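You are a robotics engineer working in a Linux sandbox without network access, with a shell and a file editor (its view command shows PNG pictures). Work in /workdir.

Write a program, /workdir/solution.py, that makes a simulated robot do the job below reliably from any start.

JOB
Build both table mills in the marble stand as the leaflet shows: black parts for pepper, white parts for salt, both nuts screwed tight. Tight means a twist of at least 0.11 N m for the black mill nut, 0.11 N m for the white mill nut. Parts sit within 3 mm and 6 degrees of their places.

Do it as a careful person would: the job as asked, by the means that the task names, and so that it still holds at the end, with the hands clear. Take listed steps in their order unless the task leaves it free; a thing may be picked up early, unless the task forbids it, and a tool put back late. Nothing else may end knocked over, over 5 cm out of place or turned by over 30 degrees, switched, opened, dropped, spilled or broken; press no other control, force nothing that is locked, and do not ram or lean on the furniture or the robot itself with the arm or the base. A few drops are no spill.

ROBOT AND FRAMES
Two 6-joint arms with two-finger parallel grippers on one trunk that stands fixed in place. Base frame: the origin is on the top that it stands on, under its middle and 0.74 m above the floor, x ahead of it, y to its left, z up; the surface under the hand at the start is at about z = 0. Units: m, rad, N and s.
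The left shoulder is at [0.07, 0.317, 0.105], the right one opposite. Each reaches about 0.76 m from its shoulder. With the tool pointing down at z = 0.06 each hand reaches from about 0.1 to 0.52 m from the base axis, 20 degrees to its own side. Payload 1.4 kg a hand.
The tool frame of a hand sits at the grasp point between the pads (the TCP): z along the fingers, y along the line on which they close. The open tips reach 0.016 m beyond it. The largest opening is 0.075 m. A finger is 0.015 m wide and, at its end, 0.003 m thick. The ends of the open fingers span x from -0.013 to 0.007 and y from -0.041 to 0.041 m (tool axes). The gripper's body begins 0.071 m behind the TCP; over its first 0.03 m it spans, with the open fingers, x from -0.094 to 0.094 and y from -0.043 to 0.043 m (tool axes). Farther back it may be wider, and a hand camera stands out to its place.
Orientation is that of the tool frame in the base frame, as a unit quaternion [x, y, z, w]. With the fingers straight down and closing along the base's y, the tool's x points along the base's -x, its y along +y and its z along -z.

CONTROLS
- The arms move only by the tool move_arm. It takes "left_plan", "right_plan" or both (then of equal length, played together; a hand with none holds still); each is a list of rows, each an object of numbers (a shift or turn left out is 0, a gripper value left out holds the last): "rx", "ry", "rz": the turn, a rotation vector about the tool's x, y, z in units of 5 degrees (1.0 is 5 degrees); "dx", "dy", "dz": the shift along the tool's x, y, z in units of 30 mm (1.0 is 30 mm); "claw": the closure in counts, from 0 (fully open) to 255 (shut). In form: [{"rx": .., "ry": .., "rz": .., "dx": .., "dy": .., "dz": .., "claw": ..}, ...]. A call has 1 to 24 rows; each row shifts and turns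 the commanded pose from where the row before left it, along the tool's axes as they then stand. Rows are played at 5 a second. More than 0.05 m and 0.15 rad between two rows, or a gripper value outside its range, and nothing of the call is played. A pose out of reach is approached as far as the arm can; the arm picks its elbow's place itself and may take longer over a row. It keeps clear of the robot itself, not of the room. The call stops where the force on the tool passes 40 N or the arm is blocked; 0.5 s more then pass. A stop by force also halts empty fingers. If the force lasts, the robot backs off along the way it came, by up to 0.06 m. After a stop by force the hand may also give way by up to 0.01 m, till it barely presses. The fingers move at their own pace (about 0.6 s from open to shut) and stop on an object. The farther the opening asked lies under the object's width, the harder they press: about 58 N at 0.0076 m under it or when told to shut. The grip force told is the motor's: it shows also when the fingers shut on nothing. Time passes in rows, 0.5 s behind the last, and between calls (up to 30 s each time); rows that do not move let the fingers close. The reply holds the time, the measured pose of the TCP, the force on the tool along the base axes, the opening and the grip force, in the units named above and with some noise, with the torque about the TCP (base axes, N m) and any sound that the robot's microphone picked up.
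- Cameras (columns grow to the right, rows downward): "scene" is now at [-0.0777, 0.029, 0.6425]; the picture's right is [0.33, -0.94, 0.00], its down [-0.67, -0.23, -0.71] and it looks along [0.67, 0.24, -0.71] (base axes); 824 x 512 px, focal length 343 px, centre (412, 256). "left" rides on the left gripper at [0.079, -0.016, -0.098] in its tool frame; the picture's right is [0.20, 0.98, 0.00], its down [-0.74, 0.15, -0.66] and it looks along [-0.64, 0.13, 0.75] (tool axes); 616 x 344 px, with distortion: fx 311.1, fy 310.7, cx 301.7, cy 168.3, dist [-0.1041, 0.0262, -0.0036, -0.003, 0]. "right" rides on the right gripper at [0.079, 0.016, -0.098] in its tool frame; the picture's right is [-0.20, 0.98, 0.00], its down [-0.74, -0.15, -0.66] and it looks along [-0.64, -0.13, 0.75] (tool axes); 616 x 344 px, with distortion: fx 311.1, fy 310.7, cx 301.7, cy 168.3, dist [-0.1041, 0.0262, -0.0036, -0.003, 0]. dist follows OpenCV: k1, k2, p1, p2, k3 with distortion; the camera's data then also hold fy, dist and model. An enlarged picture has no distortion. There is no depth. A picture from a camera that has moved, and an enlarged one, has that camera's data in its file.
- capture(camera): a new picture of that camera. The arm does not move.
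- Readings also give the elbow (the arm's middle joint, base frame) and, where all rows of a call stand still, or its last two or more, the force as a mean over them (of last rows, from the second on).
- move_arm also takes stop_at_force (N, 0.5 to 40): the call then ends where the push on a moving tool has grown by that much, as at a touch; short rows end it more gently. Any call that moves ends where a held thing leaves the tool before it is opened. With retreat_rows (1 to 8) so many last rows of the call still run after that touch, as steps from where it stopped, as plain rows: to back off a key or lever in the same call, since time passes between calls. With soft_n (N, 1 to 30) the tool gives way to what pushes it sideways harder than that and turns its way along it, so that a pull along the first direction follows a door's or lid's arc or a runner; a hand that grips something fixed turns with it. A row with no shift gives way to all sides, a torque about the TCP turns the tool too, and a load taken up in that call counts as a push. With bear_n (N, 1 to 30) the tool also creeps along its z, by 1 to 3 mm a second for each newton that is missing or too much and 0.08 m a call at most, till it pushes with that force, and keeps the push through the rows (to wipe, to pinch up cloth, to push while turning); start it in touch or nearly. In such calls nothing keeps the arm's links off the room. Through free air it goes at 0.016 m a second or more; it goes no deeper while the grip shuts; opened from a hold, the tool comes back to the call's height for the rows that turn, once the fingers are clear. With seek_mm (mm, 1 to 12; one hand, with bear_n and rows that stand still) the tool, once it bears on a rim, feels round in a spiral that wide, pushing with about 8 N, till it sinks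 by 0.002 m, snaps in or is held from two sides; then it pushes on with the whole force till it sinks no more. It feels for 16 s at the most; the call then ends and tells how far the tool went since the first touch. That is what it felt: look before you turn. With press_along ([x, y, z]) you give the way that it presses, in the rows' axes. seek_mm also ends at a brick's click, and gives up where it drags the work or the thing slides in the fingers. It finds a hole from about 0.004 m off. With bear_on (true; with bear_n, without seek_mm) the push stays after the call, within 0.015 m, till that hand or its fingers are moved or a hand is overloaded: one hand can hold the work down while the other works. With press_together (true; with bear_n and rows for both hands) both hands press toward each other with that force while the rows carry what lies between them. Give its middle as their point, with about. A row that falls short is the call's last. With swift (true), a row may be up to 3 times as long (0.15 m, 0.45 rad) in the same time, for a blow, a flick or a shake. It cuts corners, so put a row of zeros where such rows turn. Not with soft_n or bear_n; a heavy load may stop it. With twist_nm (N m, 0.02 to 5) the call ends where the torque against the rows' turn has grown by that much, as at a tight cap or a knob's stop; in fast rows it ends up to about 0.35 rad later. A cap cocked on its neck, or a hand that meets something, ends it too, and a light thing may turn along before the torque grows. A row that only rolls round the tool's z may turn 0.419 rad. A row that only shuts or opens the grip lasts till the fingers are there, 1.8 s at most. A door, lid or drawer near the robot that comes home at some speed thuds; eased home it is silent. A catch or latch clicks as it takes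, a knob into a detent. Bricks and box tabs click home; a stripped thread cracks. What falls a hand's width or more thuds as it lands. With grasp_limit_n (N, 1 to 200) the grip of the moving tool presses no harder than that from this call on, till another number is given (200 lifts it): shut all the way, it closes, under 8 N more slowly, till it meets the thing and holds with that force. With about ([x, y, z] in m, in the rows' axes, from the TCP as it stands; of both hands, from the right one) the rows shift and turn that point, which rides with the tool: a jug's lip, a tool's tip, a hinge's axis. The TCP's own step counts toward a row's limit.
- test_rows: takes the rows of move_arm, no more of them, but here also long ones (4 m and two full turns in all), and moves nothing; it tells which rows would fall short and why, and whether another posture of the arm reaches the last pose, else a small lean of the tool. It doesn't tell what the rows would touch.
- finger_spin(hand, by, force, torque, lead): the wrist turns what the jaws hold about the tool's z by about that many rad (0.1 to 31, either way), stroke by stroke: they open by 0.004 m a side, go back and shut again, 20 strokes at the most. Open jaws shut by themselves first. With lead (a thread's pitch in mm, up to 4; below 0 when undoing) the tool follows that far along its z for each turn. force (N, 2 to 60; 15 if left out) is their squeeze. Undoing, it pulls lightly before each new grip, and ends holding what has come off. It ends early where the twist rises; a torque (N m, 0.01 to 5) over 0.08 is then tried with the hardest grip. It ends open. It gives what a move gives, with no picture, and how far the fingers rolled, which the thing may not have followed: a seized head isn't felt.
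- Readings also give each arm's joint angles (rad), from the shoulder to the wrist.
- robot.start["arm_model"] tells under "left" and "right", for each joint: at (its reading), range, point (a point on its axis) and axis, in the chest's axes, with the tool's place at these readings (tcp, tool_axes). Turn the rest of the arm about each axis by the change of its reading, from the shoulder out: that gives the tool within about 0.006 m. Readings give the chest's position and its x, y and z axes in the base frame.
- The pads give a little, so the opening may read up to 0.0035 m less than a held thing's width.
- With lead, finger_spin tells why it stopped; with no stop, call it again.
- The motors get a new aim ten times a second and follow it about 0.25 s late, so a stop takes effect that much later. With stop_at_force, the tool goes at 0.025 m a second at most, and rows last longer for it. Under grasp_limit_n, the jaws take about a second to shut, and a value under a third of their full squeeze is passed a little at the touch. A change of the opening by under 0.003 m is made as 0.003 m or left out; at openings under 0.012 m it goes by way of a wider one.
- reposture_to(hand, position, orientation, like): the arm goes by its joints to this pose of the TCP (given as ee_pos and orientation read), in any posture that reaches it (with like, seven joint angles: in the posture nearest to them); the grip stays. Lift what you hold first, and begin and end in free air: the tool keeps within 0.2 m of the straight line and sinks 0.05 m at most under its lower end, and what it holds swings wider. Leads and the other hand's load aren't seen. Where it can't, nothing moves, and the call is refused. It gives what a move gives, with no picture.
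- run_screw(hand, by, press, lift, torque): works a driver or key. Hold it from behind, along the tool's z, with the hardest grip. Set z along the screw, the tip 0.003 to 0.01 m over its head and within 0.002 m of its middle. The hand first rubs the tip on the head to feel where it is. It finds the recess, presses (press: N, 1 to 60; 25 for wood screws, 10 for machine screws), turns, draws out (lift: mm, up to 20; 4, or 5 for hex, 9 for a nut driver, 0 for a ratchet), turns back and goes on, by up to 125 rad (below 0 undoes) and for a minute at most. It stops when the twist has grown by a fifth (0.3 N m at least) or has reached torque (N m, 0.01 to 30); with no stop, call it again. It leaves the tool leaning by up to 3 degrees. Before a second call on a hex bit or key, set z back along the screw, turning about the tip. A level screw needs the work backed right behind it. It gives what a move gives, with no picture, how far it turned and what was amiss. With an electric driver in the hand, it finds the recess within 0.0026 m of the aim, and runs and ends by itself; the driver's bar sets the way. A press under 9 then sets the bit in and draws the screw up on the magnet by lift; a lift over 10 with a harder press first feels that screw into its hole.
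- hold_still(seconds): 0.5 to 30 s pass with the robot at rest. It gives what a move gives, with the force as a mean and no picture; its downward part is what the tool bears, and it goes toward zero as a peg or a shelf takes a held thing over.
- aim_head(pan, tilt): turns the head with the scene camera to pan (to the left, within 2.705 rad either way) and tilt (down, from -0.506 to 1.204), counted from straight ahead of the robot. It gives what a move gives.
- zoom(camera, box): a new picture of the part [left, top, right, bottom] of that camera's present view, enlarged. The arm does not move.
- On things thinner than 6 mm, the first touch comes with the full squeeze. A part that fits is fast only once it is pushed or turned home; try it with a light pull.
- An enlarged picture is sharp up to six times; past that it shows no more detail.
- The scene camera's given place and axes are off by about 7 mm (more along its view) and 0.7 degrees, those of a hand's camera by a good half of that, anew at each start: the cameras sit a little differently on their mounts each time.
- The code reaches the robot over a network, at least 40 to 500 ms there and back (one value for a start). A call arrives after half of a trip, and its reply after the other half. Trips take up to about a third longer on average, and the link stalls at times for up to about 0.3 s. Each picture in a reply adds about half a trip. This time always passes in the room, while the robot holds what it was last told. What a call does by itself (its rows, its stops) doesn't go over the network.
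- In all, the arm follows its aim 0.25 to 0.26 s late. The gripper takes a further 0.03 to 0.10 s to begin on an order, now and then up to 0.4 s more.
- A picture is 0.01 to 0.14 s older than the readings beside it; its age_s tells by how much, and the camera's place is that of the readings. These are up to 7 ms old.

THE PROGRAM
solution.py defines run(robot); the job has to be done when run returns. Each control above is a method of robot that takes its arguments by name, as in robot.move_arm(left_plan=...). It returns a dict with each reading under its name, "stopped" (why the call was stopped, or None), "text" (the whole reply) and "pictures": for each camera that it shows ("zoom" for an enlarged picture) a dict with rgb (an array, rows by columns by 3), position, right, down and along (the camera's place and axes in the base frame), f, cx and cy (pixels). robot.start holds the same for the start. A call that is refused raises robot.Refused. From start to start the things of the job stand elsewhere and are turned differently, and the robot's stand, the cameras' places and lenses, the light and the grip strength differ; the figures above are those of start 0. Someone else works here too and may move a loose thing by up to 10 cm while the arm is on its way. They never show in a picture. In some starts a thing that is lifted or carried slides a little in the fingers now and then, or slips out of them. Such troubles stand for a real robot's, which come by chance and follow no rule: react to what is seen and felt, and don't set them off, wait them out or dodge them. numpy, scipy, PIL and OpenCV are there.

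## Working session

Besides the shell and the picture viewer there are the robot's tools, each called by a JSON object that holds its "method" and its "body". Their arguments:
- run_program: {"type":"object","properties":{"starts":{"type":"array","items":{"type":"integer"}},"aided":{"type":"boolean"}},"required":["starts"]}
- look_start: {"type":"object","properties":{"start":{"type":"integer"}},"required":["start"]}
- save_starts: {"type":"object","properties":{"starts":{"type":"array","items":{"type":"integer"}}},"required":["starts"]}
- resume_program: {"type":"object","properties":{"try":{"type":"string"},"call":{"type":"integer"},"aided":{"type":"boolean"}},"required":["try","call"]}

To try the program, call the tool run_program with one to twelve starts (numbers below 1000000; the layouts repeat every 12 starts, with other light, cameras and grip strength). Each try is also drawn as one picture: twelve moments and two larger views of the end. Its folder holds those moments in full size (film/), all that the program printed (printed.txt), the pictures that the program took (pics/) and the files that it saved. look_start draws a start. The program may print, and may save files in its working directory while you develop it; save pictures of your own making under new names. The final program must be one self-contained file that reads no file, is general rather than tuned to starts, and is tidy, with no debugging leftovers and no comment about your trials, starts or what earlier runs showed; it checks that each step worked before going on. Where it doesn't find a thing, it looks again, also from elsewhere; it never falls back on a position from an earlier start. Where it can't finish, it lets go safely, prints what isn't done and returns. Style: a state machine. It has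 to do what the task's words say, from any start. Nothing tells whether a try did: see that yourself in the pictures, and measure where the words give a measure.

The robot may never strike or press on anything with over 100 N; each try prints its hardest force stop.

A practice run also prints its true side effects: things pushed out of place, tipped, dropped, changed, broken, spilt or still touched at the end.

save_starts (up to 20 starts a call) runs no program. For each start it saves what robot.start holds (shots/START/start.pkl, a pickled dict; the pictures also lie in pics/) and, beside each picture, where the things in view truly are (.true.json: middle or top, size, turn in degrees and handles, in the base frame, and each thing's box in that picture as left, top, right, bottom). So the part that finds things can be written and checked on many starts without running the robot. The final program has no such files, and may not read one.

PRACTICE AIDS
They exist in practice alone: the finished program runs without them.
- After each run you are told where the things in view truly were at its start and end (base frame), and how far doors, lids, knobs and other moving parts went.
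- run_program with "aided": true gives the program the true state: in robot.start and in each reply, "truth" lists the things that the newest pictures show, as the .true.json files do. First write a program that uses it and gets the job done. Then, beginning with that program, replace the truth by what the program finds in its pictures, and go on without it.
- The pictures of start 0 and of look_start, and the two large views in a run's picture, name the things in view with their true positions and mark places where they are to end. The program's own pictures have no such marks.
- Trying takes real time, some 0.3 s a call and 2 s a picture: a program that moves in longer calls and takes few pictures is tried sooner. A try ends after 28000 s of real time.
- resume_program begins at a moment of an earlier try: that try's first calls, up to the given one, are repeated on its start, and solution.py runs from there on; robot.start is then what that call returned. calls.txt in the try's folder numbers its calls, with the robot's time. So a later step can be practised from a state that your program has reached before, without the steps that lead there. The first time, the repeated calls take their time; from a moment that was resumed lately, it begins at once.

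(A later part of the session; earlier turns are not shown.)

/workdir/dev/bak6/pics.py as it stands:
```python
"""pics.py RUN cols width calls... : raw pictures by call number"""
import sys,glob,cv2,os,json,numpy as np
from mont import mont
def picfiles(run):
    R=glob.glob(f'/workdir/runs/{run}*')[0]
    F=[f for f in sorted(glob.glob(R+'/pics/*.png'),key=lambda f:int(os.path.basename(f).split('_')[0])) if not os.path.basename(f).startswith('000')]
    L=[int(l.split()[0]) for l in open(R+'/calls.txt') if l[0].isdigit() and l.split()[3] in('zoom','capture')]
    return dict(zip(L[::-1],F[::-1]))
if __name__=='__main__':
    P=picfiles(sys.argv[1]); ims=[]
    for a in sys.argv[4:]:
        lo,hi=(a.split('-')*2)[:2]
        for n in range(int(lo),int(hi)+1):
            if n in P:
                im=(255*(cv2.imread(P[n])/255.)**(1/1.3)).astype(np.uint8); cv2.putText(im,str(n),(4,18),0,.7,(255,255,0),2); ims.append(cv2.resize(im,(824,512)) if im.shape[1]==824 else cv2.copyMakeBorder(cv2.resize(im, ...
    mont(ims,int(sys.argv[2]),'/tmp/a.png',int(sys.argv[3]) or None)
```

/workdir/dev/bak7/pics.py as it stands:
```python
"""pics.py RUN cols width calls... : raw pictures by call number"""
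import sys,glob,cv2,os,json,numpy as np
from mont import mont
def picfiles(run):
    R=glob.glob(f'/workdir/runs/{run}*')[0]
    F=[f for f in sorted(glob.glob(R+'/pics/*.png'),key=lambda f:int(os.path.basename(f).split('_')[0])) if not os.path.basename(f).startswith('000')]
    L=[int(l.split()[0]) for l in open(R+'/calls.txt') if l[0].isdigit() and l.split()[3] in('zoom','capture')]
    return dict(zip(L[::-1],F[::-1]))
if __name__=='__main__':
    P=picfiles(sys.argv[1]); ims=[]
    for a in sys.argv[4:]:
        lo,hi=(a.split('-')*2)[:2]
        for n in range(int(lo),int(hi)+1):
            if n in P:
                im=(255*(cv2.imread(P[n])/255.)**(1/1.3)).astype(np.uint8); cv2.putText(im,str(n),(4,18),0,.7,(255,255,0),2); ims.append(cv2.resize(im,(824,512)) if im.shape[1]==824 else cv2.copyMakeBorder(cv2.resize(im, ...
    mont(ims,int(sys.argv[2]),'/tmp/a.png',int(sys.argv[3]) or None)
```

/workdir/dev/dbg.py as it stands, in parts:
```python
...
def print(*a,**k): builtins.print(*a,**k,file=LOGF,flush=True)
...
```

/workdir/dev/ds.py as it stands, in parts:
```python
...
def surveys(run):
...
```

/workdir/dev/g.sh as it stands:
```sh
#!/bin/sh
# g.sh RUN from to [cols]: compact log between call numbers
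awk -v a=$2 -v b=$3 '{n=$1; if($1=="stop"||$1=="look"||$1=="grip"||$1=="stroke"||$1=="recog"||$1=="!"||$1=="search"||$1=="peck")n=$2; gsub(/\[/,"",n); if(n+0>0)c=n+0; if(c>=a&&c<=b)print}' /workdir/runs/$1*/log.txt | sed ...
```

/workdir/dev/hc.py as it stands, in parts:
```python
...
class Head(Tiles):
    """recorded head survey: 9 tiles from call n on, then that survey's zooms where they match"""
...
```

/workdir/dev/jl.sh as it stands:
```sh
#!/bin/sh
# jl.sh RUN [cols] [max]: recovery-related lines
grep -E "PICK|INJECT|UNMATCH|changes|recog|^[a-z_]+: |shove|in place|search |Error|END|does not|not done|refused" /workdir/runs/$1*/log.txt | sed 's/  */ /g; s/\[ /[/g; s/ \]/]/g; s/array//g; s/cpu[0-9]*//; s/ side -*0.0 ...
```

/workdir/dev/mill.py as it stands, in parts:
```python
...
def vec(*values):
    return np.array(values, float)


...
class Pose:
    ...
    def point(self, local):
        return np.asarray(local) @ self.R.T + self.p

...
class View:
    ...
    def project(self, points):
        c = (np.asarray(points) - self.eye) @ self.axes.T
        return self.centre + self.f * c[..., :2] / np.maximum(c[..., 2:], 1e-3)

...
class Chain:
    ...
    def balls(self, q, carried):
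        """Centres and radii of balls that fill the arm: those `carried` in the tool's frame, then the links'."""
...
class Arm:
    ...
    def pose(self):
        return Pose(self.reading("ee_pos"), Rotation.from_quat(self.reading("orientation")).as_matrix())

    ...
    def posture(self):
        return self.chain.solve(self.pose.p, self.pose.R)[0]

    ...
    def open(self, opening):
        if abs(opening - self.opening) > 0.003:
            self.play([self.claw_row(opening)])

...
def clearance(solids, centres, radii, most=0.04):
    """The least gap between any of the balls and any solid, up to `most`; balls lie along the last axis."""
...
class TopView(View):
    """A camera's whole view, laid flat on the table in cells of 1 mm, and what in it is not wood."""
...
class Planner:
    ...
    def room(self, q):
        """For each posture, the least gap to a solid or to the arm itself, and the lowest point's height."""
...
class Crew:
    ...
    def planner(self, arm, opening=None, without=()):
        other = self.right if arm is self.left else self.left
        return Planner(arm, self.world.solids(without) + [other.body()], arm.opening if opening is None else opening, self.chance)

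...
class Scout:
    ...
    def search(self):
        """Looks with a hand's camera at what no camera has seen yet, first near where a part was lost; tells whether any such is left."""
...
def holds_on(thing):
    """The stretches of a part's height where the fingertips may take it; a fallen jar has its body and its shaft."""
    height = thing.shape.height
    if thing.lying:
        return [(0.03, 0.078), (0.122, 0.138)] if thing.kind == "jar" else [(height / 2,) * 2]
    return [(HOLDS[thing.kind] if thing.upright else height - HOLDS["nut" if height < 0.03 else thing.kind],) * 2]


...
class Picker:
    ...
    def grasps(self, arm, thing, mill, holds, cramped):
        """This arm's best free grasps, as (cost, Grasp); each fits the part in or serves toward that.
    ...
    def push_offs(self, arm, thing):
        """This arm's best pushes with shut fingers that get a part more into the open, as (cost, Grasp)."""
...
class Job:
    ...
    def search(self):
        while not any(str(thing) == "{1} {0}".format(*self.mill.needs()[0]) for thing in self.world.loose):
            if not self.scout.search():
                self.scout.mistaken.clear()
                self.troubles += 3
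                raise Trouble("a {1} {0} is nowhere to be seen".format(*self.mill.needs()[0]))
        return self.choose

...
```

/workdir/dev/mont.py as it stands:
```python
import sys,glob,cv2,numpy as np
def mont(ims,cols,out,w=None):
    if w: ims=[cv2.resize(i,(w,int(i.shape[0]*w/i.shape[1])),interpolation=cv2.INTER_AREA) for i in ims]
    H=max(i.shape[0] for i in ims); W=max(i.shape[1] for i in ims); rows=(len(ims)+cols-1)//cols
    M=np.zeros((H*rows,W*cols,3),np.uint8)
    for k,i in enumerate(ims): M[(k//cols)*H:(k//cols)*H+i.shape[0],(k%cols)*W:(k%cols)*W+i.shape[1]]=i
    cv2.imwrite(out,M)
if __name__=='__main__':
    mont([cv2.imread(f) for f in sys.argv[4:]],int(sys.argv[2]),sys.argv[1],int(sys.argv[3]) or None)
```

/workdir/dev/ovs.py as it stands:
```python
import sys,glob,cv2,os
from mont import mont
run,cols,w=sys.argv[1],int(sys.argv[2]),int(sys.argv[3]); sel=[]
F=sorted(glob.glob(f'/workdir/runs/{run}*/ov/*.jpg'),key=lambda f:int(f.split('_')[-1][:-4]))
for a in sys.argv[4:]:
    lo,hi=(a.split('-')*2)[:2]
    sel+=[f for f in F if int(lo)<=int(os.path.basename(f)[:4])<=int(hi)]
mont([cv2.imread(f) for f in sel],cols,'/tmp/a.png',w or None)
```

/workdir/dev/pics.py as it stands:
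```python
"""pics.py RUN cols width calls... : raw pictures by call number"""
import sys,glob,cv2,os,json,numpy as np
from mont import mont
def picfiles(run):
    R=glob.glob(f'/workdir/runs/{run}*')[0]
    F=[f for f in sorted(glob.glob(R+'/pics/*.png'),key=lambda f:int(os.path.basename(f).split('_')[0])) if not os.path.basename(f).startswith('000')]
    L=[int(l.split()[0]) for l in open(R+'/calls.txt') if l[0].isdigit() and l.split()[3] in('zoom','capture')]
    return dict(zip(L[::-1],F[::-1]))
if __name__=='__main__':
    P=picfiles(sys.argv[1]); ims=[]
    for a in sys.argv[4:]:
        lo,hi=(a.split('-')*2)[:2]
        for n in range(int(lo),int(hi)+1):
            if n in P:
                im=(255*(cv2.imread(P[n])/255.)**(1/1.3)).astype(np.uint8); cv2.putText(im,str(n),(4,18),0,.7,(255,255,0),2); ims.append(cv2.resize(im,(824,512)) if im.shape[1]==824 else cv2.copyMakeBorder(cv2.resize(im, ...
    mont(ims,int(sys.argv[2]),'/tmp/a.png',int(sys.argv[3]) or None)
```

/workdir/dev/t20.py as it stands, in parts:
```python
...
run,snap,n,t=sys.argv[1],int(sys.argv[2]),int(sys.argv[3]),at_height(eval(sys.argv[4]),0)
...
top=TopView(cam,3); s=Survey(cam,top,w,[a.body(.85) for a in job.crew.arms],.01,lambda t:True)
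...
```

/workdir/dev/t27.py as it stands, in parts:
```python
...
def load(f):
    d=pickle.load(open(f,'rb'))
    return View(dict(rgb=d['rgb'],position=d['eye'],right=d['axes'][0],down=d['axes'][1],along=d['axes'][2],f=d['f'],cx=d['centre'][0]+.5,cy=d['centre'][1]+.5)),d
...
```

```bash
cd /workdir/dev; for s in 29 31; do echo == $s; sh jl.sh 031_start$s 190 300 | grep -v "^ recog.*+1.0:0.[789]" | cut -c1-170 | head -110; done
```

```text
== 29
 UNMATCHED [('peppercorn jar', ([390., 26., 74.]), 0)]
[51 t15 ] PICK left white jar [60. 128.2 74.] lean 0.5 open 0.075 hold 0.076
the jar of the salt mill is in place
 S 107 120 129
[134 t148 ] PICK left black jar [393.2 26.4 74.] lean 0.5 open 0.075 hold 0.076
the jar of the pepper mill is in place
[178 t203 ] PICK left steel spring [304. 82.2 8.] lean 0.35 open 0.033 hold 0.011
 INJECT 194 steel spring row 8 at [332. 171.4 150.8]
deliver: injected: the held thing left the tool
[223 t230 ] PICK left steel spring [251.7 133.2 8.] lean 0.43 open 0.033 hold 0.011
the spring of the pepper mill is in place
[275 t304 ] PICK left steel spring [368.6 46. 6.3] lying lean 0.65 open 0.033 hold 0.008
 recog 278 spring+0.1:0.74/0.73 spring+0.1:0.73/0.72 spring+1.0:0.53/0.49 spring-0.0:0.56/0.53 pale 0.83 det 2.38 off [-1.6 -6.4 9.4]
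[319 t337 ] PICK left steel spring [245.1 8.7 8.] lean 0.35 open 0.033 hold 0.011
the spring of the salt mill is in place
[374 t408 ] PICK left black ring [347.5 529.7 12.] lean 0.61 open 0.054 hold 0.012
 INJECT 388 black ring row 2 at [347.4 511.7 72.6]
deliver: injected: the held thing left the tool
[423 t454 ] PICK left black ring [320.9 514.7 17.] lying lean 0.78 open 0.046 hold 0.02
 recog 426 ring+0.0:0.81/0.86 ring+0.0:0.80/0.86 ring-0.0:0.43/0.44 ring-0.1:0.38/0.39 pale 0.28 det 0.78 off [-2.7 7.5 7.3]
[466 t499 ] PICK left black ring [384.7 479.7 12.] lean 0.35 open 0.054 hold 0.012
the ring of the pepper mill is in place
[527 t560 ] PICK left white ring [246.9 497.2 12.] lean 0.5 open 0.054 hold 0.012
the ring of the salt mill is in place
[581 t625 ] PICK left black cone [572.2 397.4 10.] lean 0.44 open 0.043 hold 0.009
pick: the fingers did not get round the black cone
[615 t645 ] PICK left black cone [572.2 397.4 10.] lean 0.53 open 0.043 hold 0.009
 INJECT 633 black cone row 2 at [541.3 395.4 77.6]
deliver: injected: the held thing left the tool
[656 t684 ] PICK left black cone [573.4 395.7 10.] lean 0.45 open 0.043 hold 0.009
the cone of the pepper mill is in place
[710 t752 ] PICK left white cone [292.4 437.3 10.] lean 0.35 open 0.043 hold 0.009
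the cone of the salt mill is in place
[765 t817 ] PICK left steel crown [150.1 -104.5 25.] lean 0.39 open 0.074 hold 0.025
 INJECT 781 steel crown row 4 at [225. -56.4 108.2]
deliver: injected: the held thing left the tool
[806 t848 ] PICK left steel crown [146.5 45.3 25.] lean 0.38 open 0.074 hold 0.025
the crown of the pepper mill is in place
[872 t933 ] PICK left steel crown [241.7 -101.3 27.] lying lean 0.65 open 0.074 hold 0.018
 recog 875 crown-0.0:0.86/0.94 crown-0.0:0.86/0.93 crown-0.1:0.53/0.56 crown+0.1:0.43/0.47 pale 0.55 det 0.51 off [-3.3 -6.4 6.7]
[908 t968 ] PICK left steel crown [227.9 15. 25.] lean 0.39 open 0.074 hold 0.025
the crown of the salt mill is in place
[962 t1033 ] PICK left black nut [401.7 283.1 8.5] lean 0.35 open 0.046 hold 0.005
 INJECT 976 black nut row 6 at [399.5 276.3 168.1]
deliver: injected: the held thing left the tool
 changes 1000 []
 UNMATCHED [('black mill nut', ([370., 259., 9.]), 180)]
[1003 t1058 ] PICK left white nut [360.1 -45.5 8.5] lean 0.35 open 0.046 hold 0.005
the nut of the salt mill is in place
 S 1157
[1161 t1379 ] PICK left black nut [371.4 263.7 8.5] upside lean -0.46 open 0.038 hold 0.012
 S 1174
[1178 t1413 ] PICK left black nut [371.7 258.4 8.5] upside lean -0.36 side -0.03 open 0.038 hold 0.012
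 recog 1181 nut-1.0:0.89/0.89 nut-1.0:0.89/0.89 cone+1.0:0.65/0.63 nut+1.0:0.49/0.46 pale 1.13 det 1.0 off [-3.8 -0.6 4.9]
 S 1192 1200 1208 1216 1223 1230 1240 1246 1252 1263 1273 1285 1292 1299 1307 1316
[1321 t1619 ] PICK right black nut [225.3 230.1 13.] lying lean -0.03 side -0.47 open 0.038 hold 0.009
 recog 1325 nut-0.1:0.46/0.43 nut-1.0:0.46/0.42 nut+0.1:0.41/0.37 nut+1.0:0.44/0.40 pale 1.2 det 1.0 off [14.4 5.2 -6.6]
pick: the black nut is not where it was seen
 changes 1350 []
 UNMATCHED [('black mill nut', ([370., 259., 9.]), 180)]
 S 1360 1367
search: there is no free way for the left arm
 changes 1389 []
 UNMATCHED [('black mill nut', ([370., 259., 9.]), 180)]
 S 1400 1407 1415
search: there is no free way for the left arm
 changes 1437 []
 UNMATCHED [('black mill nut', ([370., 259., 9.]), 180)]
 S 1446 1455
search: there is no free way for the left arm
 changes 1477 []
 UNMATCHED [('black mill nut', ([370., 259., 9.]), 180)]
 S 1486 1493 1500 1507
search: there is no free way for the left arm
 changes 1528 []
 UNMATCHED [('black mill nut', ([370., 259., 9.]), 180)]
 S 1538 1546 1553 1559
search: there is no free way for the left arm
 changes 1580 []
 UNMATCHED [('black mill nut', ([370., 259., 9.]), 180)]
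 S 1590 1597 1605 1613
search: there is no free way for the left arm
 changes 1634 []
 UNMATCHED [('black mill nut', ([370., 259., 9.]), 180)]
 S 1643
search: there is no free way for the left arm
 changes 1666 []
 UNMATCHED [('black mill nut', ([370., 259., 9.]), 180)]
 S 1675 1683 1691 1697
search: there is no free way for the left arm
 changes 1715 []
 UNMATCHED [('black mill nut', ([370., 259., 9.]), 180)]
 S 1724 1731 1738 1745 1751
search: there is no free way for the left arm
 changes 1772 []
 UNMATCHED [('black mill nut', ([370., 259., 9.]), 180)]
 S 1780 1787 1795 1808
search: there is no free way for the left arm
 changes 1830 []
 UNMATCHED [('black mill nut', ([370., 259., 9.]), 180)]
 S 1838 1845 1851 1862
[1866 t2222 ] PICK left black nut [43.4 481.3 13.] lying lean -0.64 side -0.01 open 0.038 hold 0.003
pick: there is no free way for the left arm
 UNMATCHED [('black mill nut', ([370., 259., 9.]), 180)]
[1879 t2222 ] PICK left black nut [43.4 481.3 13.] lying lean -0.64 open 0.038 hold 0.003
pick: there is no free way for the left arm
 UNMATCHED [('black mill nut', ([370., 259., 9.]), 180)]
[1892 t2222 ] PICK left black nut [43.4 481.3 13.] lying lean 0.27 side 0.14 open 0.038 hold 0.006
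pick: there is no free way for the left arm
 UNMATCHED [('black mill nut', ([370., 259., 9.]), 180)]
== 31
[49 t21 ] PICK right black jar [373.2 -312.2 74.] lean 0.5 open 0.075 hold 0.076
[105 t102 ] PICK left black jar [285.7 -110.3 74.] lean 0.5 open 0.075 hold 0.076
 INJECT 119 black jar row 6 at [330.6 58.9 149.]
deliver: injected: the held thing left the tool
[156 t172 ] PICK left black jar [298.9 -53.1 74.] lean 0.5 open 0.075 hold 0.076
the jar of the pepper mill is in place
[223 t301 ] PICK left white jar [318.7 -202.9 74.] lean 0.54 open 0.075 hold 0.076
the jar of the salt mill is in place
[275 t384 ] PICK left steel spring [153.1 -142.1 8.] lean 0.35 open 0.033 hold 0.011
 INJECT 293 steel spring row 9 at [198.5 -56.1 180.8]
deliver: injected: the held thing left the tool
[322 t425 ] PICK left steel spring [141.8 -104.1 8.] lean 0.36 open 0.033 hold 0.011
 recog 325 spring+1.0:0.63/0.60 spring+1.0:0.58/0.56 spring+0.0:0.54/0.51 spring-0.0:0.51/0.47 pale 1.49 det 2.02 off [8.7 11. -6.1]
the spring of the pepper mill is in place
[375 t540 ] PICK left steel spring [436. 98.8 8.] lean 0.36 open 0.033 hold 0.011
the spring of the salt mill is in place
[432 t634 ] PICK left black ring [182.4 -10.1 12.] lean 0.35 open 0.054 hold 0.012
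 INJECT 448 black ring row 3 at [189. 20.8 111.5]
deliver: injected: the held thing left the tool
 changes 477 [('black ring', 0.74, ([135.3, 0.8, 17.]), ([-0.4, 0.9, -0.]))]
[481 t707 ] PICK right black ring [135.3 0.8 17.] lying lean 0.8 open 0.046 hold 0.021
 recog 484 cone+1.0:0.66/0.67 ring+1.0:0.61/0.64 cone-1.0:0.59/0.59 nut-1.0:0.58/0.59 pale 1.07 det 1.36 off [-22.4 65.8 17.2]
 changes 512 []
 UNMATCHED [('black grinding ring', ([110., 74., 17.]), 90)]
[515 t720 ] PICK left white ring [445.6 257.1 12.] lean 0.35 open 0.054 hold 0.012
deliver: the left arm stopped in row 6 (left hand): the held thing left the tool
 changes 556 []
[559 t783 ] PICK left white ring [466.4 332.1 12.] lean 0.35 open 0.054 hold 0.012
the ring of the salt mill is in place
 S 633
[637 t947 ] PICK right black ring [117.4 77.3 17.] lying lean 0.8 open 0.046 hold 0.021
[643 t961 ] PICK right black ring [98.5 84.2 17.] lying lean 0.8 side 0.07 open 0.046 hold 0.021
 recog 646 ring-0.0:0.52/0.55 cone-1.0:0.59/0.59 ring+0.0:0.50/0.52 ring+1.0:0.52/0.54 pale 0.14 det 0.94 off [-3.3 1. 22.6]
pick: the black ring is not where it was seen
 changes 672 []
 UNMATCHED [('black grinding ring', ([110., 74., 17.]), 90)]
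 S 688
[692 t1044 ] PICK right black ring [106.9 70.9 17.] lying lean 0.65 open 0.054 hold 0.019
 recog 695 ring+0.1:0.86/0.92 ring+0.1:0.86/0.92 ring-0.0:0.42/0.44 nut+1.0:0.49/0.47 pale 0.34 det 0.87 off [-10.5 37.2 22.]
[699 t1062 ] PICK left black ring [96.4 108.1 17.] lying lean -0.18 open 0.054 hold 0.014
 recog 702 ring+0.1:0.83/0.89 ring+0.0:0.57/0.60 ring+0.0:0.48/0.50 ring-0.1:0.41/0.42 pale 0.25 det 0.38 off [25.9 -16.1 3.8]
[705 t1076 ] PICK right black ring [122.3 91.9 17.] lying lean 0.65 open 0.054 hold 0.019
 recog 708 ring+0.1:0.85/0.90 ring+0.1:0.84/0.90 nut+1.0:0.50/0.48 ring-0.0:0.38/0.39 pale 0.3 det 0.78 off [-26.4 16.9 19.6]
[711 t1091 ] PICK left black ring [95.9 108.9 17.] lying lean -0.18 open 0.054 hold 0.014
 recog 714 ring+0.1:0.85/0.91 ring+0.0:0.49/0.51 ring+0.0:0.38/0.39 ring-0.1:0.40/0.41 pale 0.25 det 0.34 off [26.2 -17.2 3.8]
[717 t1106 ] PICK right black ring [122.1 91.6 17.] lying lean 0.65 open 0.054 hold 0.019
 recog 720 ring+0.1:0.85/0.91 ring+0.1:0.84/0.90 nut+1.0:0.49/0.47 ring-0.1:0.38/0.40 pale 0.32 det 0.79 off [-26.2 17.1 19.6]
[724 t1125 ] PICK right black ring [95.9 108.7 17.] lying lean 0.68 side 0.5 open 0.046 hold 0.021
 recog 727 ring+0.1:0.85/0.91 ring+0.1:0.85/0.91 nut+1.0:0.58/0.57 ring+0.0:0.47/0.50 pale 0.29 det 0.98 off [-0.9 -8.7 14.9]
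pick: the fingers did not get round the black ring
 changes 764 []
 UNMATCHED [('black grinding ring', ([110., 74., 17.]), 90)]
 S 779
[783 t1212 ] PICK right black ring [109.9 73.7 17.] lying lean 0.65 open 0.054 hold 0.019
 recog 786 ring+0.1:0.85/0.91 ring+0.1:0.85/0.91 nut+1.0:0.50/0.48 ring-0.0:0.37/0.38 pale 0.32 det 0.83 off [-12.7 34.4 22.2]
[789 t1226 ] PICK left black ring [97.2 108.1 17.] lying lean -0.19 open 0.054 hold 0.014
 recog 792 ring+0.1:0.84/0.89 ring+0.0:0.57/0.60 ring+0.0:0.49/0.51 ring-0.0:0.39/0.39 pale 0.26 det 0.35 off [24.4 -16.6 4.]
[795 t1240 ] PICK right black ring [121.5 91.5 17.] lying lean 0.65 open 0.054 hold 0.019
 recog 798 ring+0.1:0.82/0.87 ring+0.1:0.81/0.87 nut+1.0:0.49/0.47 nut-1.0:0.44/0.42 pale 0.3 det 0.78 off [-25.2 17.3 19.6]
[801 t1256 ] PICK left black ring [96.3 108.8 17.] lying lean -0.19 open 0.054 hold 0.014
 recog 804 ring+0.1:0.84/0.90 ring+0.0:0.49/0.52 ring+0.0:0.39/0.40 ring-0.1:0.40/0.41 pale 0.26 det 0.36 off [25.8 -17.2 3.8]
[807 t1270 ] PICK right black ring [122.2 91.6 17.] lying lean 0.65 open 0.054 hold 0.019
 recog 810 ring+0.1:0.85/0.91 ring+0.1:0.85/0.91 nut+1.0:0.46/0.44 ring-0.0:0.37/0.38 pale 0.31 det 0.82 off [-26. 16.5 19.7]
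[814 t1289 ] PICK right black ring [96.2 108.1 17.] lying lean 0.68 side 0.5 open 0.046 hold 0.021
 recog 817 ring+0.1:0.78/0.84 ring+0.1:0.78/0.83 cone-1.0:0.63/0.63 ring-0.1:0.53/0.56 pale 0.22 det 0.99 off [-0.6 -8.1 14.5]
deliver: the right arm stopped in row 16 (right hand): the held thing left the tool
[857 t1329 ] PICK left black ring [159.6 21.5 12.] lean 0.35 open 0.054 hold 0.012
the ring of the pepper mill is in place
[916 t1446 ] PICK left black cone [245.3 370.6 10.] lean 0.63 open 0.043 hold 0.009
 INJECT 930 black cone row 5 at [263.9 316.7 97.5]
deliver: injected: the held thing left the tool
[958 t1482 ] PICK left black cone [290.6 320.5 11.7] lying lean -0.01 open 0.043 hold 0.01
 recog 962 cone-0.1:0.57/0.56 cone-0.1:0.54/0.53 cone-0.1:0.53/0.53 cone-0.0:0.48/0.47 pale 0.31 det 0.57 off [-2.7 4.4 -1.1]
pick: the fingers did not get round the black cone
[999 t1543 ] PICK left black cone [290.6 320.5 11.7] lying lean -0.01 open 0.043 hold 0.01
 recog 1003 cone-0.1:0.56/0.55 cone-0.1:0.52/0.51 cone-0.1:0.53/0.53 cone+0.0:0.48/0.46 pale 0.36 det 0.53 off [-0. 3.1 5.2]
pick: the fingers did not get round the black cone
[1041 t1629 ] PICK left black cone [290.6 320.5 11.7] lying lean -0.15 side -0.37 open 0.035 hold 0.008
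 recog 1044 cone-0.1:0.78/0.79 cone-0.1:0.77/0.78 cone+0.0:0.49/0.47 nut+1.0:0.48/0.46 pale 0.33 det 0.55 off [-7.6 4.3 6.8]
[1089 t1700 ] PICK left black cone [458.9 336.3 11.7] lying lean 0.1 open 0.043 hold 0.011
 recog 1092 cone-0.1:0.82/0.84 cone-0.1:0.81/0.83 cone+0.0:0.55/0.54 cone-0.0:0.52/0.51 pale 0.3 det 0.41 off [-6.1 0.8 -2.8]
[1132 t1740 ] PICK left black cone [452.4 342.5 11.7] lying lean 0.08 open 0.043 hold 0.011
 recog 1135 cone-0.1:0.78/0.80 cone-0.1:0.77/0.79 cone+0.0:0.66/0.66 nut+1.0:0.57/0.56 pale 0.31 det 0.44 off [-5.4 1.6 -3.2]
[1177 t1804 ] PICK left black cone [452.5 341. 11.7] lying lean 0.08 open 0.043 hold 0.011
 recog 1180 cone-0.1:0.74/0.75 cone-0.1:0.73/0.74 cone+0.0:0.64/0.64 nut+1.0:0.59/0.59 pale 0.3 det 0.44 off [-5.2 1. -2.7]
[1224 t1871 ] PICK left black cone [453.2 340.9 11.7] lying lean 0.08 open 0.043 hold 0.011
 recog 1227 cone-0.1:0.73/0.74 cone-0.1:0.73/0.74 cone-0.0:0.65/0.65 nut+1.0:0.58/0.57 pale 0.3 det 0.47 off [-5.6 1.2 -2.4]
[1267 t1935 ] PICK left black cone [452.4 340.9 11.7] lying lean 0.08 open 0.043 hold 0.011
 recog 1270 cone-0.1:0.72/0.73 cone-0.1:0.71/0.72 cone+0.0:0.63/0.63 nut+1.0:0.58/0.57 pale 0.3 det 0.43 off [-6.1 1.6 -1.8]
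[1312 t2000 ] PICK left black cone [452.7 342. 11.7] lying lean 0.08 open 0.043 hold 0.011
 recog 1315 cone-0.1:0.79/0.80 cone-0.1:0.79/0.80 cone-0.0:0.64/0.65 nut+1.0:0.59/0.58 pale 0.29 det 0.45 off [-4.5 0.8 -3.8]
[1356 t2066 ] PICK left black cone [452. 340.9 11.7] lying lean 0.08 open 0.043 hold 0.011
 recog 1359 cone-0.1:0.78/0.79 cone-0.1:0.76/0.78 cone+0.0:0.64/0.64 nut+1.0:0.57/0.56 pale 0.28 det 0.45 off [-4.7 1.3 -3.]
[1402 t2132 ] PICK left black cone [458.7 342.9 11.7] lying lean 0.09 open 0.043 hold 0.011
 recog 1405 cone-0.1:0.78/0.79 cone-0.1:0.77/0.79 cone+0.0:0.64/0.64 cone-0.0:0.48/0.47 pale 0.26 det 0.4 off [-5.5 0.7 -3.2]
[1449 t2202 ] PICK left black cone [450.1 341.8 11.7] lying lean 0.08 open 0.043 hold 0.011
 recog 1452 cone-0.1:0.78/0.79 cone-0.1:0.77/0.79 cone+0.0:0.64/0.64 nut+1.0:0.57/0.57 pale 0.32 det 0.44 off [-5.3 1.5 -2.7]
[1495 t2269 ] PICK left black cone [452.8 342.2 11.7] lying lean 0.08 open 0.043 hold 0.011
 recog 1498 cone-0.1:0.78/0.80 cone-0.1:0.78/0.79 cone-0.0:0.66/0.66 nut+1.0:0.55/0.54 pale 0.3 det 0.45 off [-5. 0.7 -3.5]
[1542 t2338 ] PICK left black cone [454.1 341.6 11.7] lying lean 0.09 open 0.043 hold 0.011
 recog 1545 cone-0.1:0.78/0.80 cone-0.1:0.75/0.76 cone-0.0:0.66/0.67 nut+1.0:0.57/0.56 pale 0.25 det 0.46 off [-4.9 1. -3.3]
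[1585 t2403 ] PICK left black cone [454.7 342.6 11.7] lying lean 0.09 open 0.043 hold 0.011
 recog 1588 cone-0.1:0.77/0.78 cone-0.1:0.74/0.75 cone-0.0:0.64/0.64 nut+1.0:0.55/0.54 pale 0.28 det 0.43 off [-5.1 -0. -3.4]
[1632 t2472 ] PICK left black cone [456.1 343. 11.7] lying lean 0.09 open 0.043 hold 0.011
 recog 1635 cone-0.0:0.80/0.81 cone-0.1:0.79/0.80 cone+0.0:0.63/0.63 nut+1.0:0.56/0.55 pale 0.28 det 0.48 off [-4.4 1.8 -4.4]
[1675 t2538 ] PICK left black cone [457.4 343. 11.7] lying lean 0.09 open 0.043 hold 0.011
 recog 1678 cone-0.1:0.78/0.79 cone-0.1:0.77/0.78 cone+0.0:0.59/0.58 cone-0.0:0.49/0.48 pale 0.27 det 0.41 off [-5.6 0.9 -2.8]
[1719 t2604 ] PICK left black cone [450.7 342.1 11.7] lying lean 0.08 open 0.043 hold 0.011
 recog 1722 cone-0.1:0.76/0.78 cone-0.1:0.75/0.76 cone-0.0:0.66/0.66 nut+1.0:0.57/0.56 pale 0.29 det 0.4 off [-5.3 1.6 -3.4]
[1765 t2672 ] PICK left black cone [452.8 342.2 11.7] lying lean 0.08 open 0.043 hold 0.011
```

```bash
cd /workdir/dev; python ovs.py 031_start28 3 580 749 752 754 896 1071; cp /tmp/a.png /tmp/b.png; python ovs.py 031_start29 3 580 1161-1182; python - <<'E'
import cv2,numpy as np
a,b=cv2.imread('/tmp/a.png'),cv2.imread('/tmp/b.png'); cv2.imwrite('/tmp/a.png',np.vstack([b,a]))
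E
sh g.sh 031_start29 1150 1195 220
```

```text
 search 1157 True 834 -> 726 ['black nut'] 5.2
 stand [291.2 274.9] -93.0 lack [] clutter 10 nub0.70U
[1161 t1379 cpu232] PICK left black nut [371.4 263.7 8.5] upside lean -0.46 side -0.0 open 0.038 hold 0.012
 recog 1164 cone+1.0:0.82/0.83 nut-1.0:0.76/0.75 nut-1.0:0.76/0.75 nut+1.0:0.69/0.68 pale 1.11 det 0.82 off [-1.7 -1. -0.1]
[1166 t1391 cpu233] SEARCH
 bearings 1169 left [0.3 -2.2 2.2]
 search 1174 True 726 -> 613 ['white cone', 'black nut'] 5.7
 stand [291.2 274.9] -93.0 lack [] clutter 10 cow0.82 nub0.75U
[1178 t1413 cpu239] PICK left black nut [371.7 258.4 8.5] upside lean -0.36 side -0.03 open 0.038 hold 0.012
 recog 1181 nut-1.0:0.89/0.89 nut-1.0:0.89/0.89 cone+1.0:0.65/0.63 nut+1.0:0.49/0.46 pale 1.13 det 1.0 off [-3.8 -0.6 4.9]
[1183 t1423 cpu240] SEARCH
 bearings 1186 left [0.9 -1.6 2.9]
 search 1192 True 613 -> 575 ['white cone', 'white nut'] 3.5
 bearings 1195 right [1.9 4.4 -0.4]
```

View /tmp/a.png

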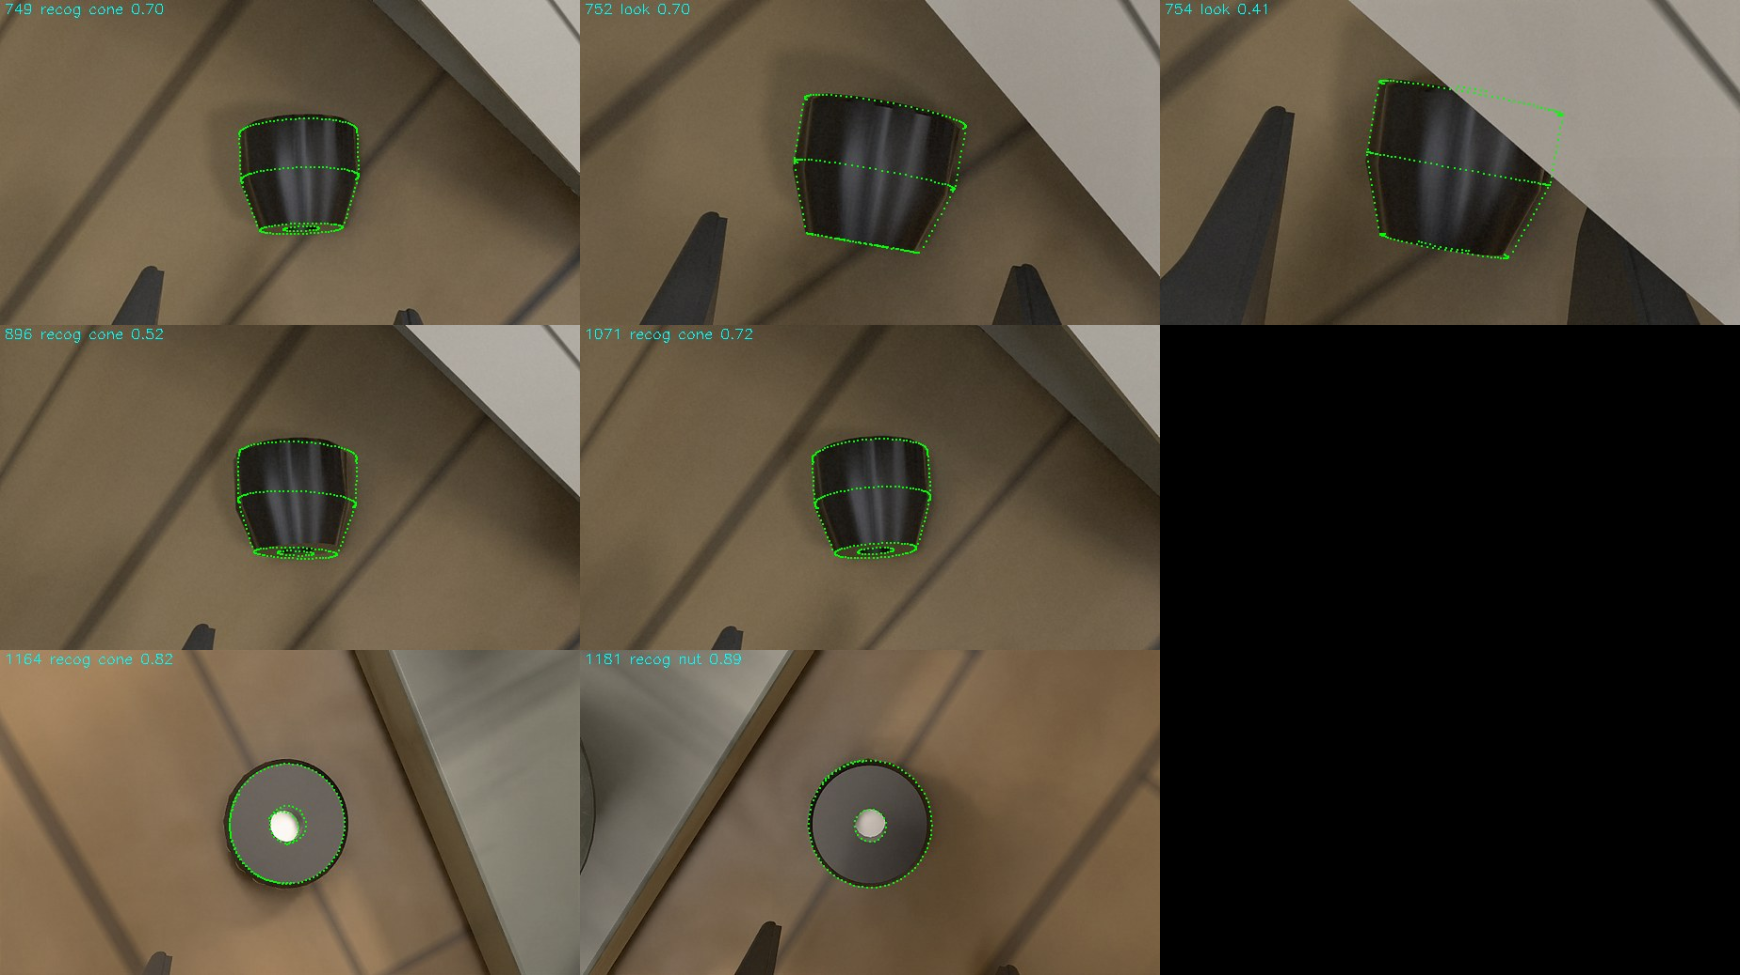

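```bash
cd /workdir/dev; python - <<'E'
import glob,re,collections,numpy as np
D=collections.defaultdict(list)
for f in sorted(glob.glob('../runs/0[23]*/log.txt')):
    last=None
    for l in open(f):
        m=re.search(r'PICK \w+ (\w+) (\w+) .*?\] *(lying|upside)?',l)
        if m: last=m.groups()
        m=re.search(r'recog \d+ (\w+)([+-][\d.]+):([\d.]+).*pale ([\d.]+)',l)
        if m and last and m.group(1)==last[1] and float(m.group(3))>.65: D[last].append(float(m.group(4)))
for k in sorted(D,key=str):
    if k[0]!='steel': print(k,len(D[k]),np.percentile(D[k],[0,10,50,90,100]).round(2))
E
sh g.sh 031_start31 1089 1135 200; sh g.sh 031_start29 1 52 200;  sh g.sh 031_start29 1352 1392 200
```

```text
('black', 'cone', 'lying') 42 [0.25 0.27 0.29 0.55 0.67]
('black', 'cone', 'upside') 1 [0.22 0.22 0.22 0.22 0.22]
('black', 'cone', None) 10 [0.17 0.21 0.24 0.47 0.51]
('black', 'jar', 'lying') 10 [0.34 0.41 0.5  1.15 1.42]
('black', 'jar', None) 26 [0.28 0.29 0.32 0.4  0.51]
('black', 'nut', 'upside') 1 [1.13 1.13 1.13 1.13 1.13]
('black', 'nut', None) 11 [0.32 0.33 0.4  0.64 0.83]
('black', 'ring', 'lying') 14 [0.14 0.23 0.29 0.32 0.34]
('black', 'ring', None) 12 [0.13 0.13 0.25 0.47 0.61]
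('white', 'cone', None) 5 [1.76 1.77 2.11 2.38 2.42]
('white', 'jar', 'lying') 13 [1.39 1.43 1.67 1.81 2.05]
('white', 'jar', None) 29 [1.46 1.68 1.78 1.94 2.04]
('white', 'nut', None) 5 [1.91 1.99 2.22 2.38 2.44]
('white', 'ring', None) 9 [1.16 1.49 1.9  2.01 2.14]
[1089 t1700 cpu240] PICK left black cone [458.9 336.3 11.7] lying lean 0.1 side 0.0 open 0.043 hold 0.011
 recog 1092 cone-0.1:0.82/0.84 cone-0.1:0.81/0.83 cone+0.0:0.55/0.54 cone-0.0:0.52/0.51 pale 0.3 det 0.41 off [-6.1 0.8 -2.8]
 look 1095 0.74 d0.2 [2.5 1.1 40.4]
 look 1097 0.68 d0.2 [6.7 -3.2 15.5]
 look 1099 0.74 d0.2 [7.2 0.4 4.4]
 grip 1102 [7.2 0. 4.4] -> [7.4 -0.6 4.5] [-1. -0. 0.1] w 0.0209 0.81
[1102 t1721 cpu241] DELIVER
 grip 1104 [7.4 -0.6 4.5] -> [7.8 -0.4 4.5] [-1. -0. 0.1] w 0.0209 0.83
 stop 1106 row 16 : the force on the tool cha [-0.3 -0.4 0.4]
[1108 t1735 cpu241] SURVEY
 stand [298.7 165.] -86.0 lack [] clutter 4 crs0.84 crs0.84 nub0.78 cow0.83 nuw0.87 cob0.70L
[1132 t1740 cpu248] PICK left black cone [452.4 342.5 11.7] lying lean 0.08 side -0.0 open 0.043 hold 0.011
 recog 1135 cone-0.1:0.78/0.80 cone-0.1:0.77/0.79 cone+0.0:0.66/0.66 nut+1.0:0.57/0.56 pale 0.31 det 0.44 off [-5.4 1.6 -3.2]
[2 t0 cpu0] WAKE
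[15 t15 cpu1] SURVEY
 UNMATCHED [('peppercorn jar', array([390., 26., 74.]), 0)]
 stand [291.2 274.7] -93.0 lack [('jar', 'black')] clutter 9 crs0.79 crs0.79 jaw0.86 nub0.85 nuw0.89 cow0.93 cob0.90 rib0.92 riw0.94 sps0.72 sps0.75
[51 t15 cpu20] PICK left white jar [60. 128.2 74.] lean 0.5 side 0.0 open 0.075 hold 0.076
[1352 t1639 cpu311] SEARCH
 bearings 1355 right [3. 4.1 1.4]
 search 1360 True 809 -> 688 ['white cone', 'white nut'] 6.4
 bearings 1362 right [1.8 4.8 2.5]
 search 1367 True 688 -> 602 ['white cone', 'white nut'] 3.0
search: there is no free way for the left arm
[1367 t1669 cpu320] RECOVER
[1367 t1669 cpu320] SURVEY
 changes 1389 []
 UNMATCHED [('black mill nut', array([370., 259., 9.]), 180)]
 stand [291.4 274.8] -93.0 lack [('nut', 'black')] clutter 9 cow0.82 nuw0.89U
[1391 t1679 cpu329] SEARCH
 bearings 1394 right [2.1 4.1 1.]
```

```bash
cd /workdir/dev; cat t35.py; ls ../runs/031_start28/snap | sort -n | tr '\n' ' '; echo; ls ../runs/031_start29/snap | sort -n | tr '\n' ' '; echo;  ls ../runs/031_start31/snap | sort -n | head -30| tr '\n' ' '; python - <<'E'
from ds import surveys
for r in ('031_start29','031_start31'):
    print([s[1:3] for s in surveys(r)][:14])
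E
```

```text
import pickle,numpy as np,mill,time,sys
from mill import *
np.set_printoptions(precision=3,suppress=True,linewidth=170)
for f,kind in (('027_start2/snap/1029','nut'),('027_start0/snap/228','jar'),('027_start0/snap/40','jar'),('027_start0/snap/40','spring')):
    j=pickle.load(open(f'/workdir/runs/{f}.pkl','rb')); w=j.world
    t=[t for t in w.loose if t.kind==kind][0]; w.clutter=[(s,p) for s,p in w.clutter if s.gap(p,t.middle)>.005]; print(f,t,t.middle,t.pose.axis)
    for arm in j.crew.arms:
      for holds in holds_on(t):
        for cr in (False,True):
            t0=time.time(); G=j.picker.grasps(arm,t,w.mills[0],holds,cr)
            print('  ',arm.name,holds,cr,len(G),round(time.time()-t0,1),[(round(float(c),2),round(float(np.arcsin(-g.pose.R[2,0])),2),round(float(np.arcsin(g.pose.R[2,1])),2),round(float(t.pose.local(g.pose.point(TIPS))[2]),3)) for c,g in G[:3]])
    t0=time.time(); G=j.picker.push_offs(j.crew.left,t); print('   push',len(G),round(time.time()-t0,1),[(round(float(c),2),g.stroke) for c,g in G[:3]])
first.npy 40.pkl 90.pkl 140.pkl 197.pkl 253.pkl 306.pkl 361.pkl 408.pkl 463.pkl 515.pkl 556.pkl 610.pkl 665.pkl 707.pkl 743.pkl 772.pkl 800.pkl 828.pkl 860.pkl 891.pkl 918.pkl 939.pkl 960.pkl 981.pkl 1002.pkl 1023.pkl 1044.pkl 1066.pkl 1072.pkl 
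first.npy 49.pkl 91.pkl 129.pkl 174.pkl 221.pkl 272.pkl 317.pkl 370.pkl 420.pkl 463.pkl 524.pkl 577.pkl 613.pkl 654.pkl 707.pkl 761.pkl 804.pkl 869.pkl 906.pkl 958.pkl 1001.pkl 1147.pkl 1157.pkl 1164.pkl 1174.pkl 1181.pkl 1316.pkl 1351.pkl 1390.pkl 1438.pkl 1478.pkl 1529.pkl 1581.pkl 1635.pkl 1667.pkl 1716.pkl 1773.pkl 1831.pkl 1862.pkl 1877.pkl 1890.pkl 1903.pkl 
first.npy 47.pkl 103.pkl 154.pkl 220.pkl 271.pkl 320.pkl 372.pkl 428.pkl 478.pkl 484.pkl 513.pkl 557.pkl 618.pkl 633.pkl 640.pkl 673.pkl 688.pkl 695.pkl 702.pkl 708.pkl 714.pkl 720.pkl 765.pkl 779.pkl 786.pkl 792.pkl 798.pkl 804.pkl 810.pkl [(16, 49), (199, 221), (296, 317), (394, 420), (446, 463), (598, 613), (639, 654), (787, 804), (894, 906), (981, 1001), (1330, 1351), (1369, 1390), (1417, 1438), (1458, 1478)]
[(16, 47), (73, 103), (124, 154), (298, 320), (454, 478), (487, 513), (532, 557), (649, 673), (741, 765), (836, 855), (936, 956), (977, 997), (1018, 1038), (1066, 1086)]
```

```bash
cd /workdir/dev; python t20.py 031_start29 49 16 "(.39,.026)" | sed 's/array//g' | cut -c1-250; cp /tmp/a.png /tmp/b.png; python t20.py 031_start31 673 649 "(.11,.074)" | sed 's/array//g'| cut -c1-250; python - <<'E'
import cv2,numpy as np,pickle
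from mill import *
np.set_printoptions(precision=3,suppress=True,linewidth=170)
a,b=cv2.imread('/tmp/a.png'),cv2.imread('/tmp/b.png')
from hc import Head
j=pickle.load(open('../runs/031_start31/snap/673.pkl','rb')); top=TopView(Head('031_start31',649,j.crew.head.error),3)
c=cv2.getRectSubPix(np.uint8(top.rgb[...,::-1].clip(0,255)),(300,300),tuple(map(float,top.project(vec(.11,.074,0)))))
a[:,600:]=c
cv2.imwrite('/tmp/a.png',np.vstack([b,a]))
for n in(1351,1390,1877):
    j=pickle.load(open(f'../runs/031_start29/snap/{n}.pkl','rb')); arm=j.crew.left; p=j.crew.planner(arm); print(n,arm.posture,p.room(arm.posture[None]),j.crew.right.posture)
    for s,po in p.solids:
        g=clearance([(s,po)],*arm.chain.balls(arm.posture[None],p.carried))
        if g<.03: print('   ',type(s).__name__,g,po.point(s.corners).min(axis=0),po.point(s.corners).max(axis=0))
for n in (918,1072):
  j=pickle.load(open(f'../runs/031_start28/snap/{n}.pkl','rb')); w=j.world; t=[t for t in w.loose if str(t)=='black cone'][0]; print(t.middle,t.pose.axis,w.room[-2][0].corners,w.room[-1][0].corners)
  for cr in(0,1): G=j.picker.grasps(j.crew.left,t,w.mills[0],holds_on(t)[0],cr); print(len(G),[round(float(c),2) for c,g in G[:3]])
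  G=j.picker.push_offs(j.crew.left,t); print('   push',len(G),[(round(float(c),2),g.stroke) for c,g in G[:3]])
E
```

```text
[(19, 1.56, ([-20.5, -70.5])), (9, 2.0, ([-17.5, -73.5]))]
[('steel crown', 0.79, ([ 150.1, -104.5,   25. ])), ('steel crown', 0.79, ([146.5,  45.3,  25. ])), ('white jar', 0.86, ([ 60. , 128.2,  74. ])), ('black nut', 0.85, ([401.7, 283.1,   8.5])), ('white nut', 0.89, ([360.1, -45.5,   8.5])), ('white cone
0.15 crown 0.46 sh1.00 ax[ 0. -0. -1.] [396.9 -18.6  25. ]
-0.05 crown 0.36 sh1.00 ax[-0. -0. -1.] [354.3 -18.4  25. ]
0.0 crown 0.31 sh1.00 ax[-0. -0.  1.] [377.9 -19.2  25. ]
[(19, 1.58, ([7.5, 1.5])), (9, 1.81, ([-4.5,  1.5])), (9, 1.76, ([13.5,  4.5]))]
[('steel crown', 0.84, ([ 516.9, -348.9,   25. ])), ('steel crown', 0.85, ([407.6,  31.6,  25. ])), ('black nut', 0.79, ([403.8, 192.1,   8.5])), ('black cone', 0.82, ([245.3, 370.6,  10. ])), ('white cone', 0.83, ([ 296.3, -297.7,   10. ])), ('white
0.44 ring 0.49 sh1.00 ax[-0.2  1.  -0.1] [110.5  73.   17. ]
0.41 nut 0.46 sh1.00 ax[-0.  0. -1.] [104.9  73.2   8.5]
0.44 cone 0.44 sh1.00 ax[0. 0. 1.] [96.5 71.1 10. ]
0.36 nut 0.41 sh1.00 ax[-0. -0. -1.] [105.2  73.    8.5]
0.38 nut 0.38 sh1.00 ax[ 0. -0.  1.] [104.6  72.4   8.5]
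1351 [-0.1 -0.6  1.   1.1  0.1 -0. ] (array([0.]), array([0.])) [ 0.  -0.5  1.1  1.  -0.  -0. ]
    Balls [-0.] [0.  0.2 0. ] [0.1 0.4 0.1]
1390 [-0.1 -0.6  1.   1.1  0.1 -0. ] (array([0.]), array([0.])) [ 0.  -0.5  1.1  1.  -0.   0. ]
    Balls [-0.] [0.  0.2 0. ] [0.1 0.4 0.1]
1877 [-0.  -0.6  1.   1.1  0.  -0. ] (array([0.]), array([0.])) [-0.  -0.5  1.1  1.   0.   0. ]
    Balls [-0.] [0.  0.2 0. ] [0.1 0.4 0.1]
[0.6 0.4 0. ] [ 0.8 -0.7 -0. ] [[ 0.5 -1.   0. ]
 [ 0.7 -1.   0.3]
 [ 0.7 -1.   0.3]
 [ 0.7 -1.   0. ]
 [ 0.5 -0.4  0. ]
 [ 0.7 -0.4  0.3]
 [ 0.7 -0.4  0.3]
 [ 0.7 -0.4  0. ]] [[ 0.5 -0.1  0. ]
 [ 0.7 -0.1  0.3]
 [ 0.7 -0.1  0.3]
 [ 0.7 -0.1  0. ]
 [ 0.5  0.3  0. ]
 [ 0.7  0.3  0.3]
 [ 0.7  0.3  0.3]
 [ 0.7  0.3  0. ]]
0 []
0 []
   push 0 []
[0.6 0.4 0. ] [ 0.5 -0.8  0. ] [[ 0.5 -1.   0. ]
 [ 0.7 -1.   0.3]
 [ 0.7 -1.   0.3]
 [ 0.7 -1.   0. ]
 [ 0.5 -0.4  0. ]
 [ 0.7 -0.4  0.3]
 [ 0.7 -0.4  0.3]
 [ 0.7 -0.4  0. ]] [[ 0.5 -0.1  0. ]
 [ 0.7 -0.1  0.3]
 [ 0.7 -0.1  0.3]
 [ 0.7 -0.1  0. ]
 [ 0.5  0.3  0. ]
 [ 0.7  0.3  0.3]
 [ 0.7  0.3  0.3]
 [ 0.7  0.3  0. ]]
0 []
0 []
   push 0 []
```

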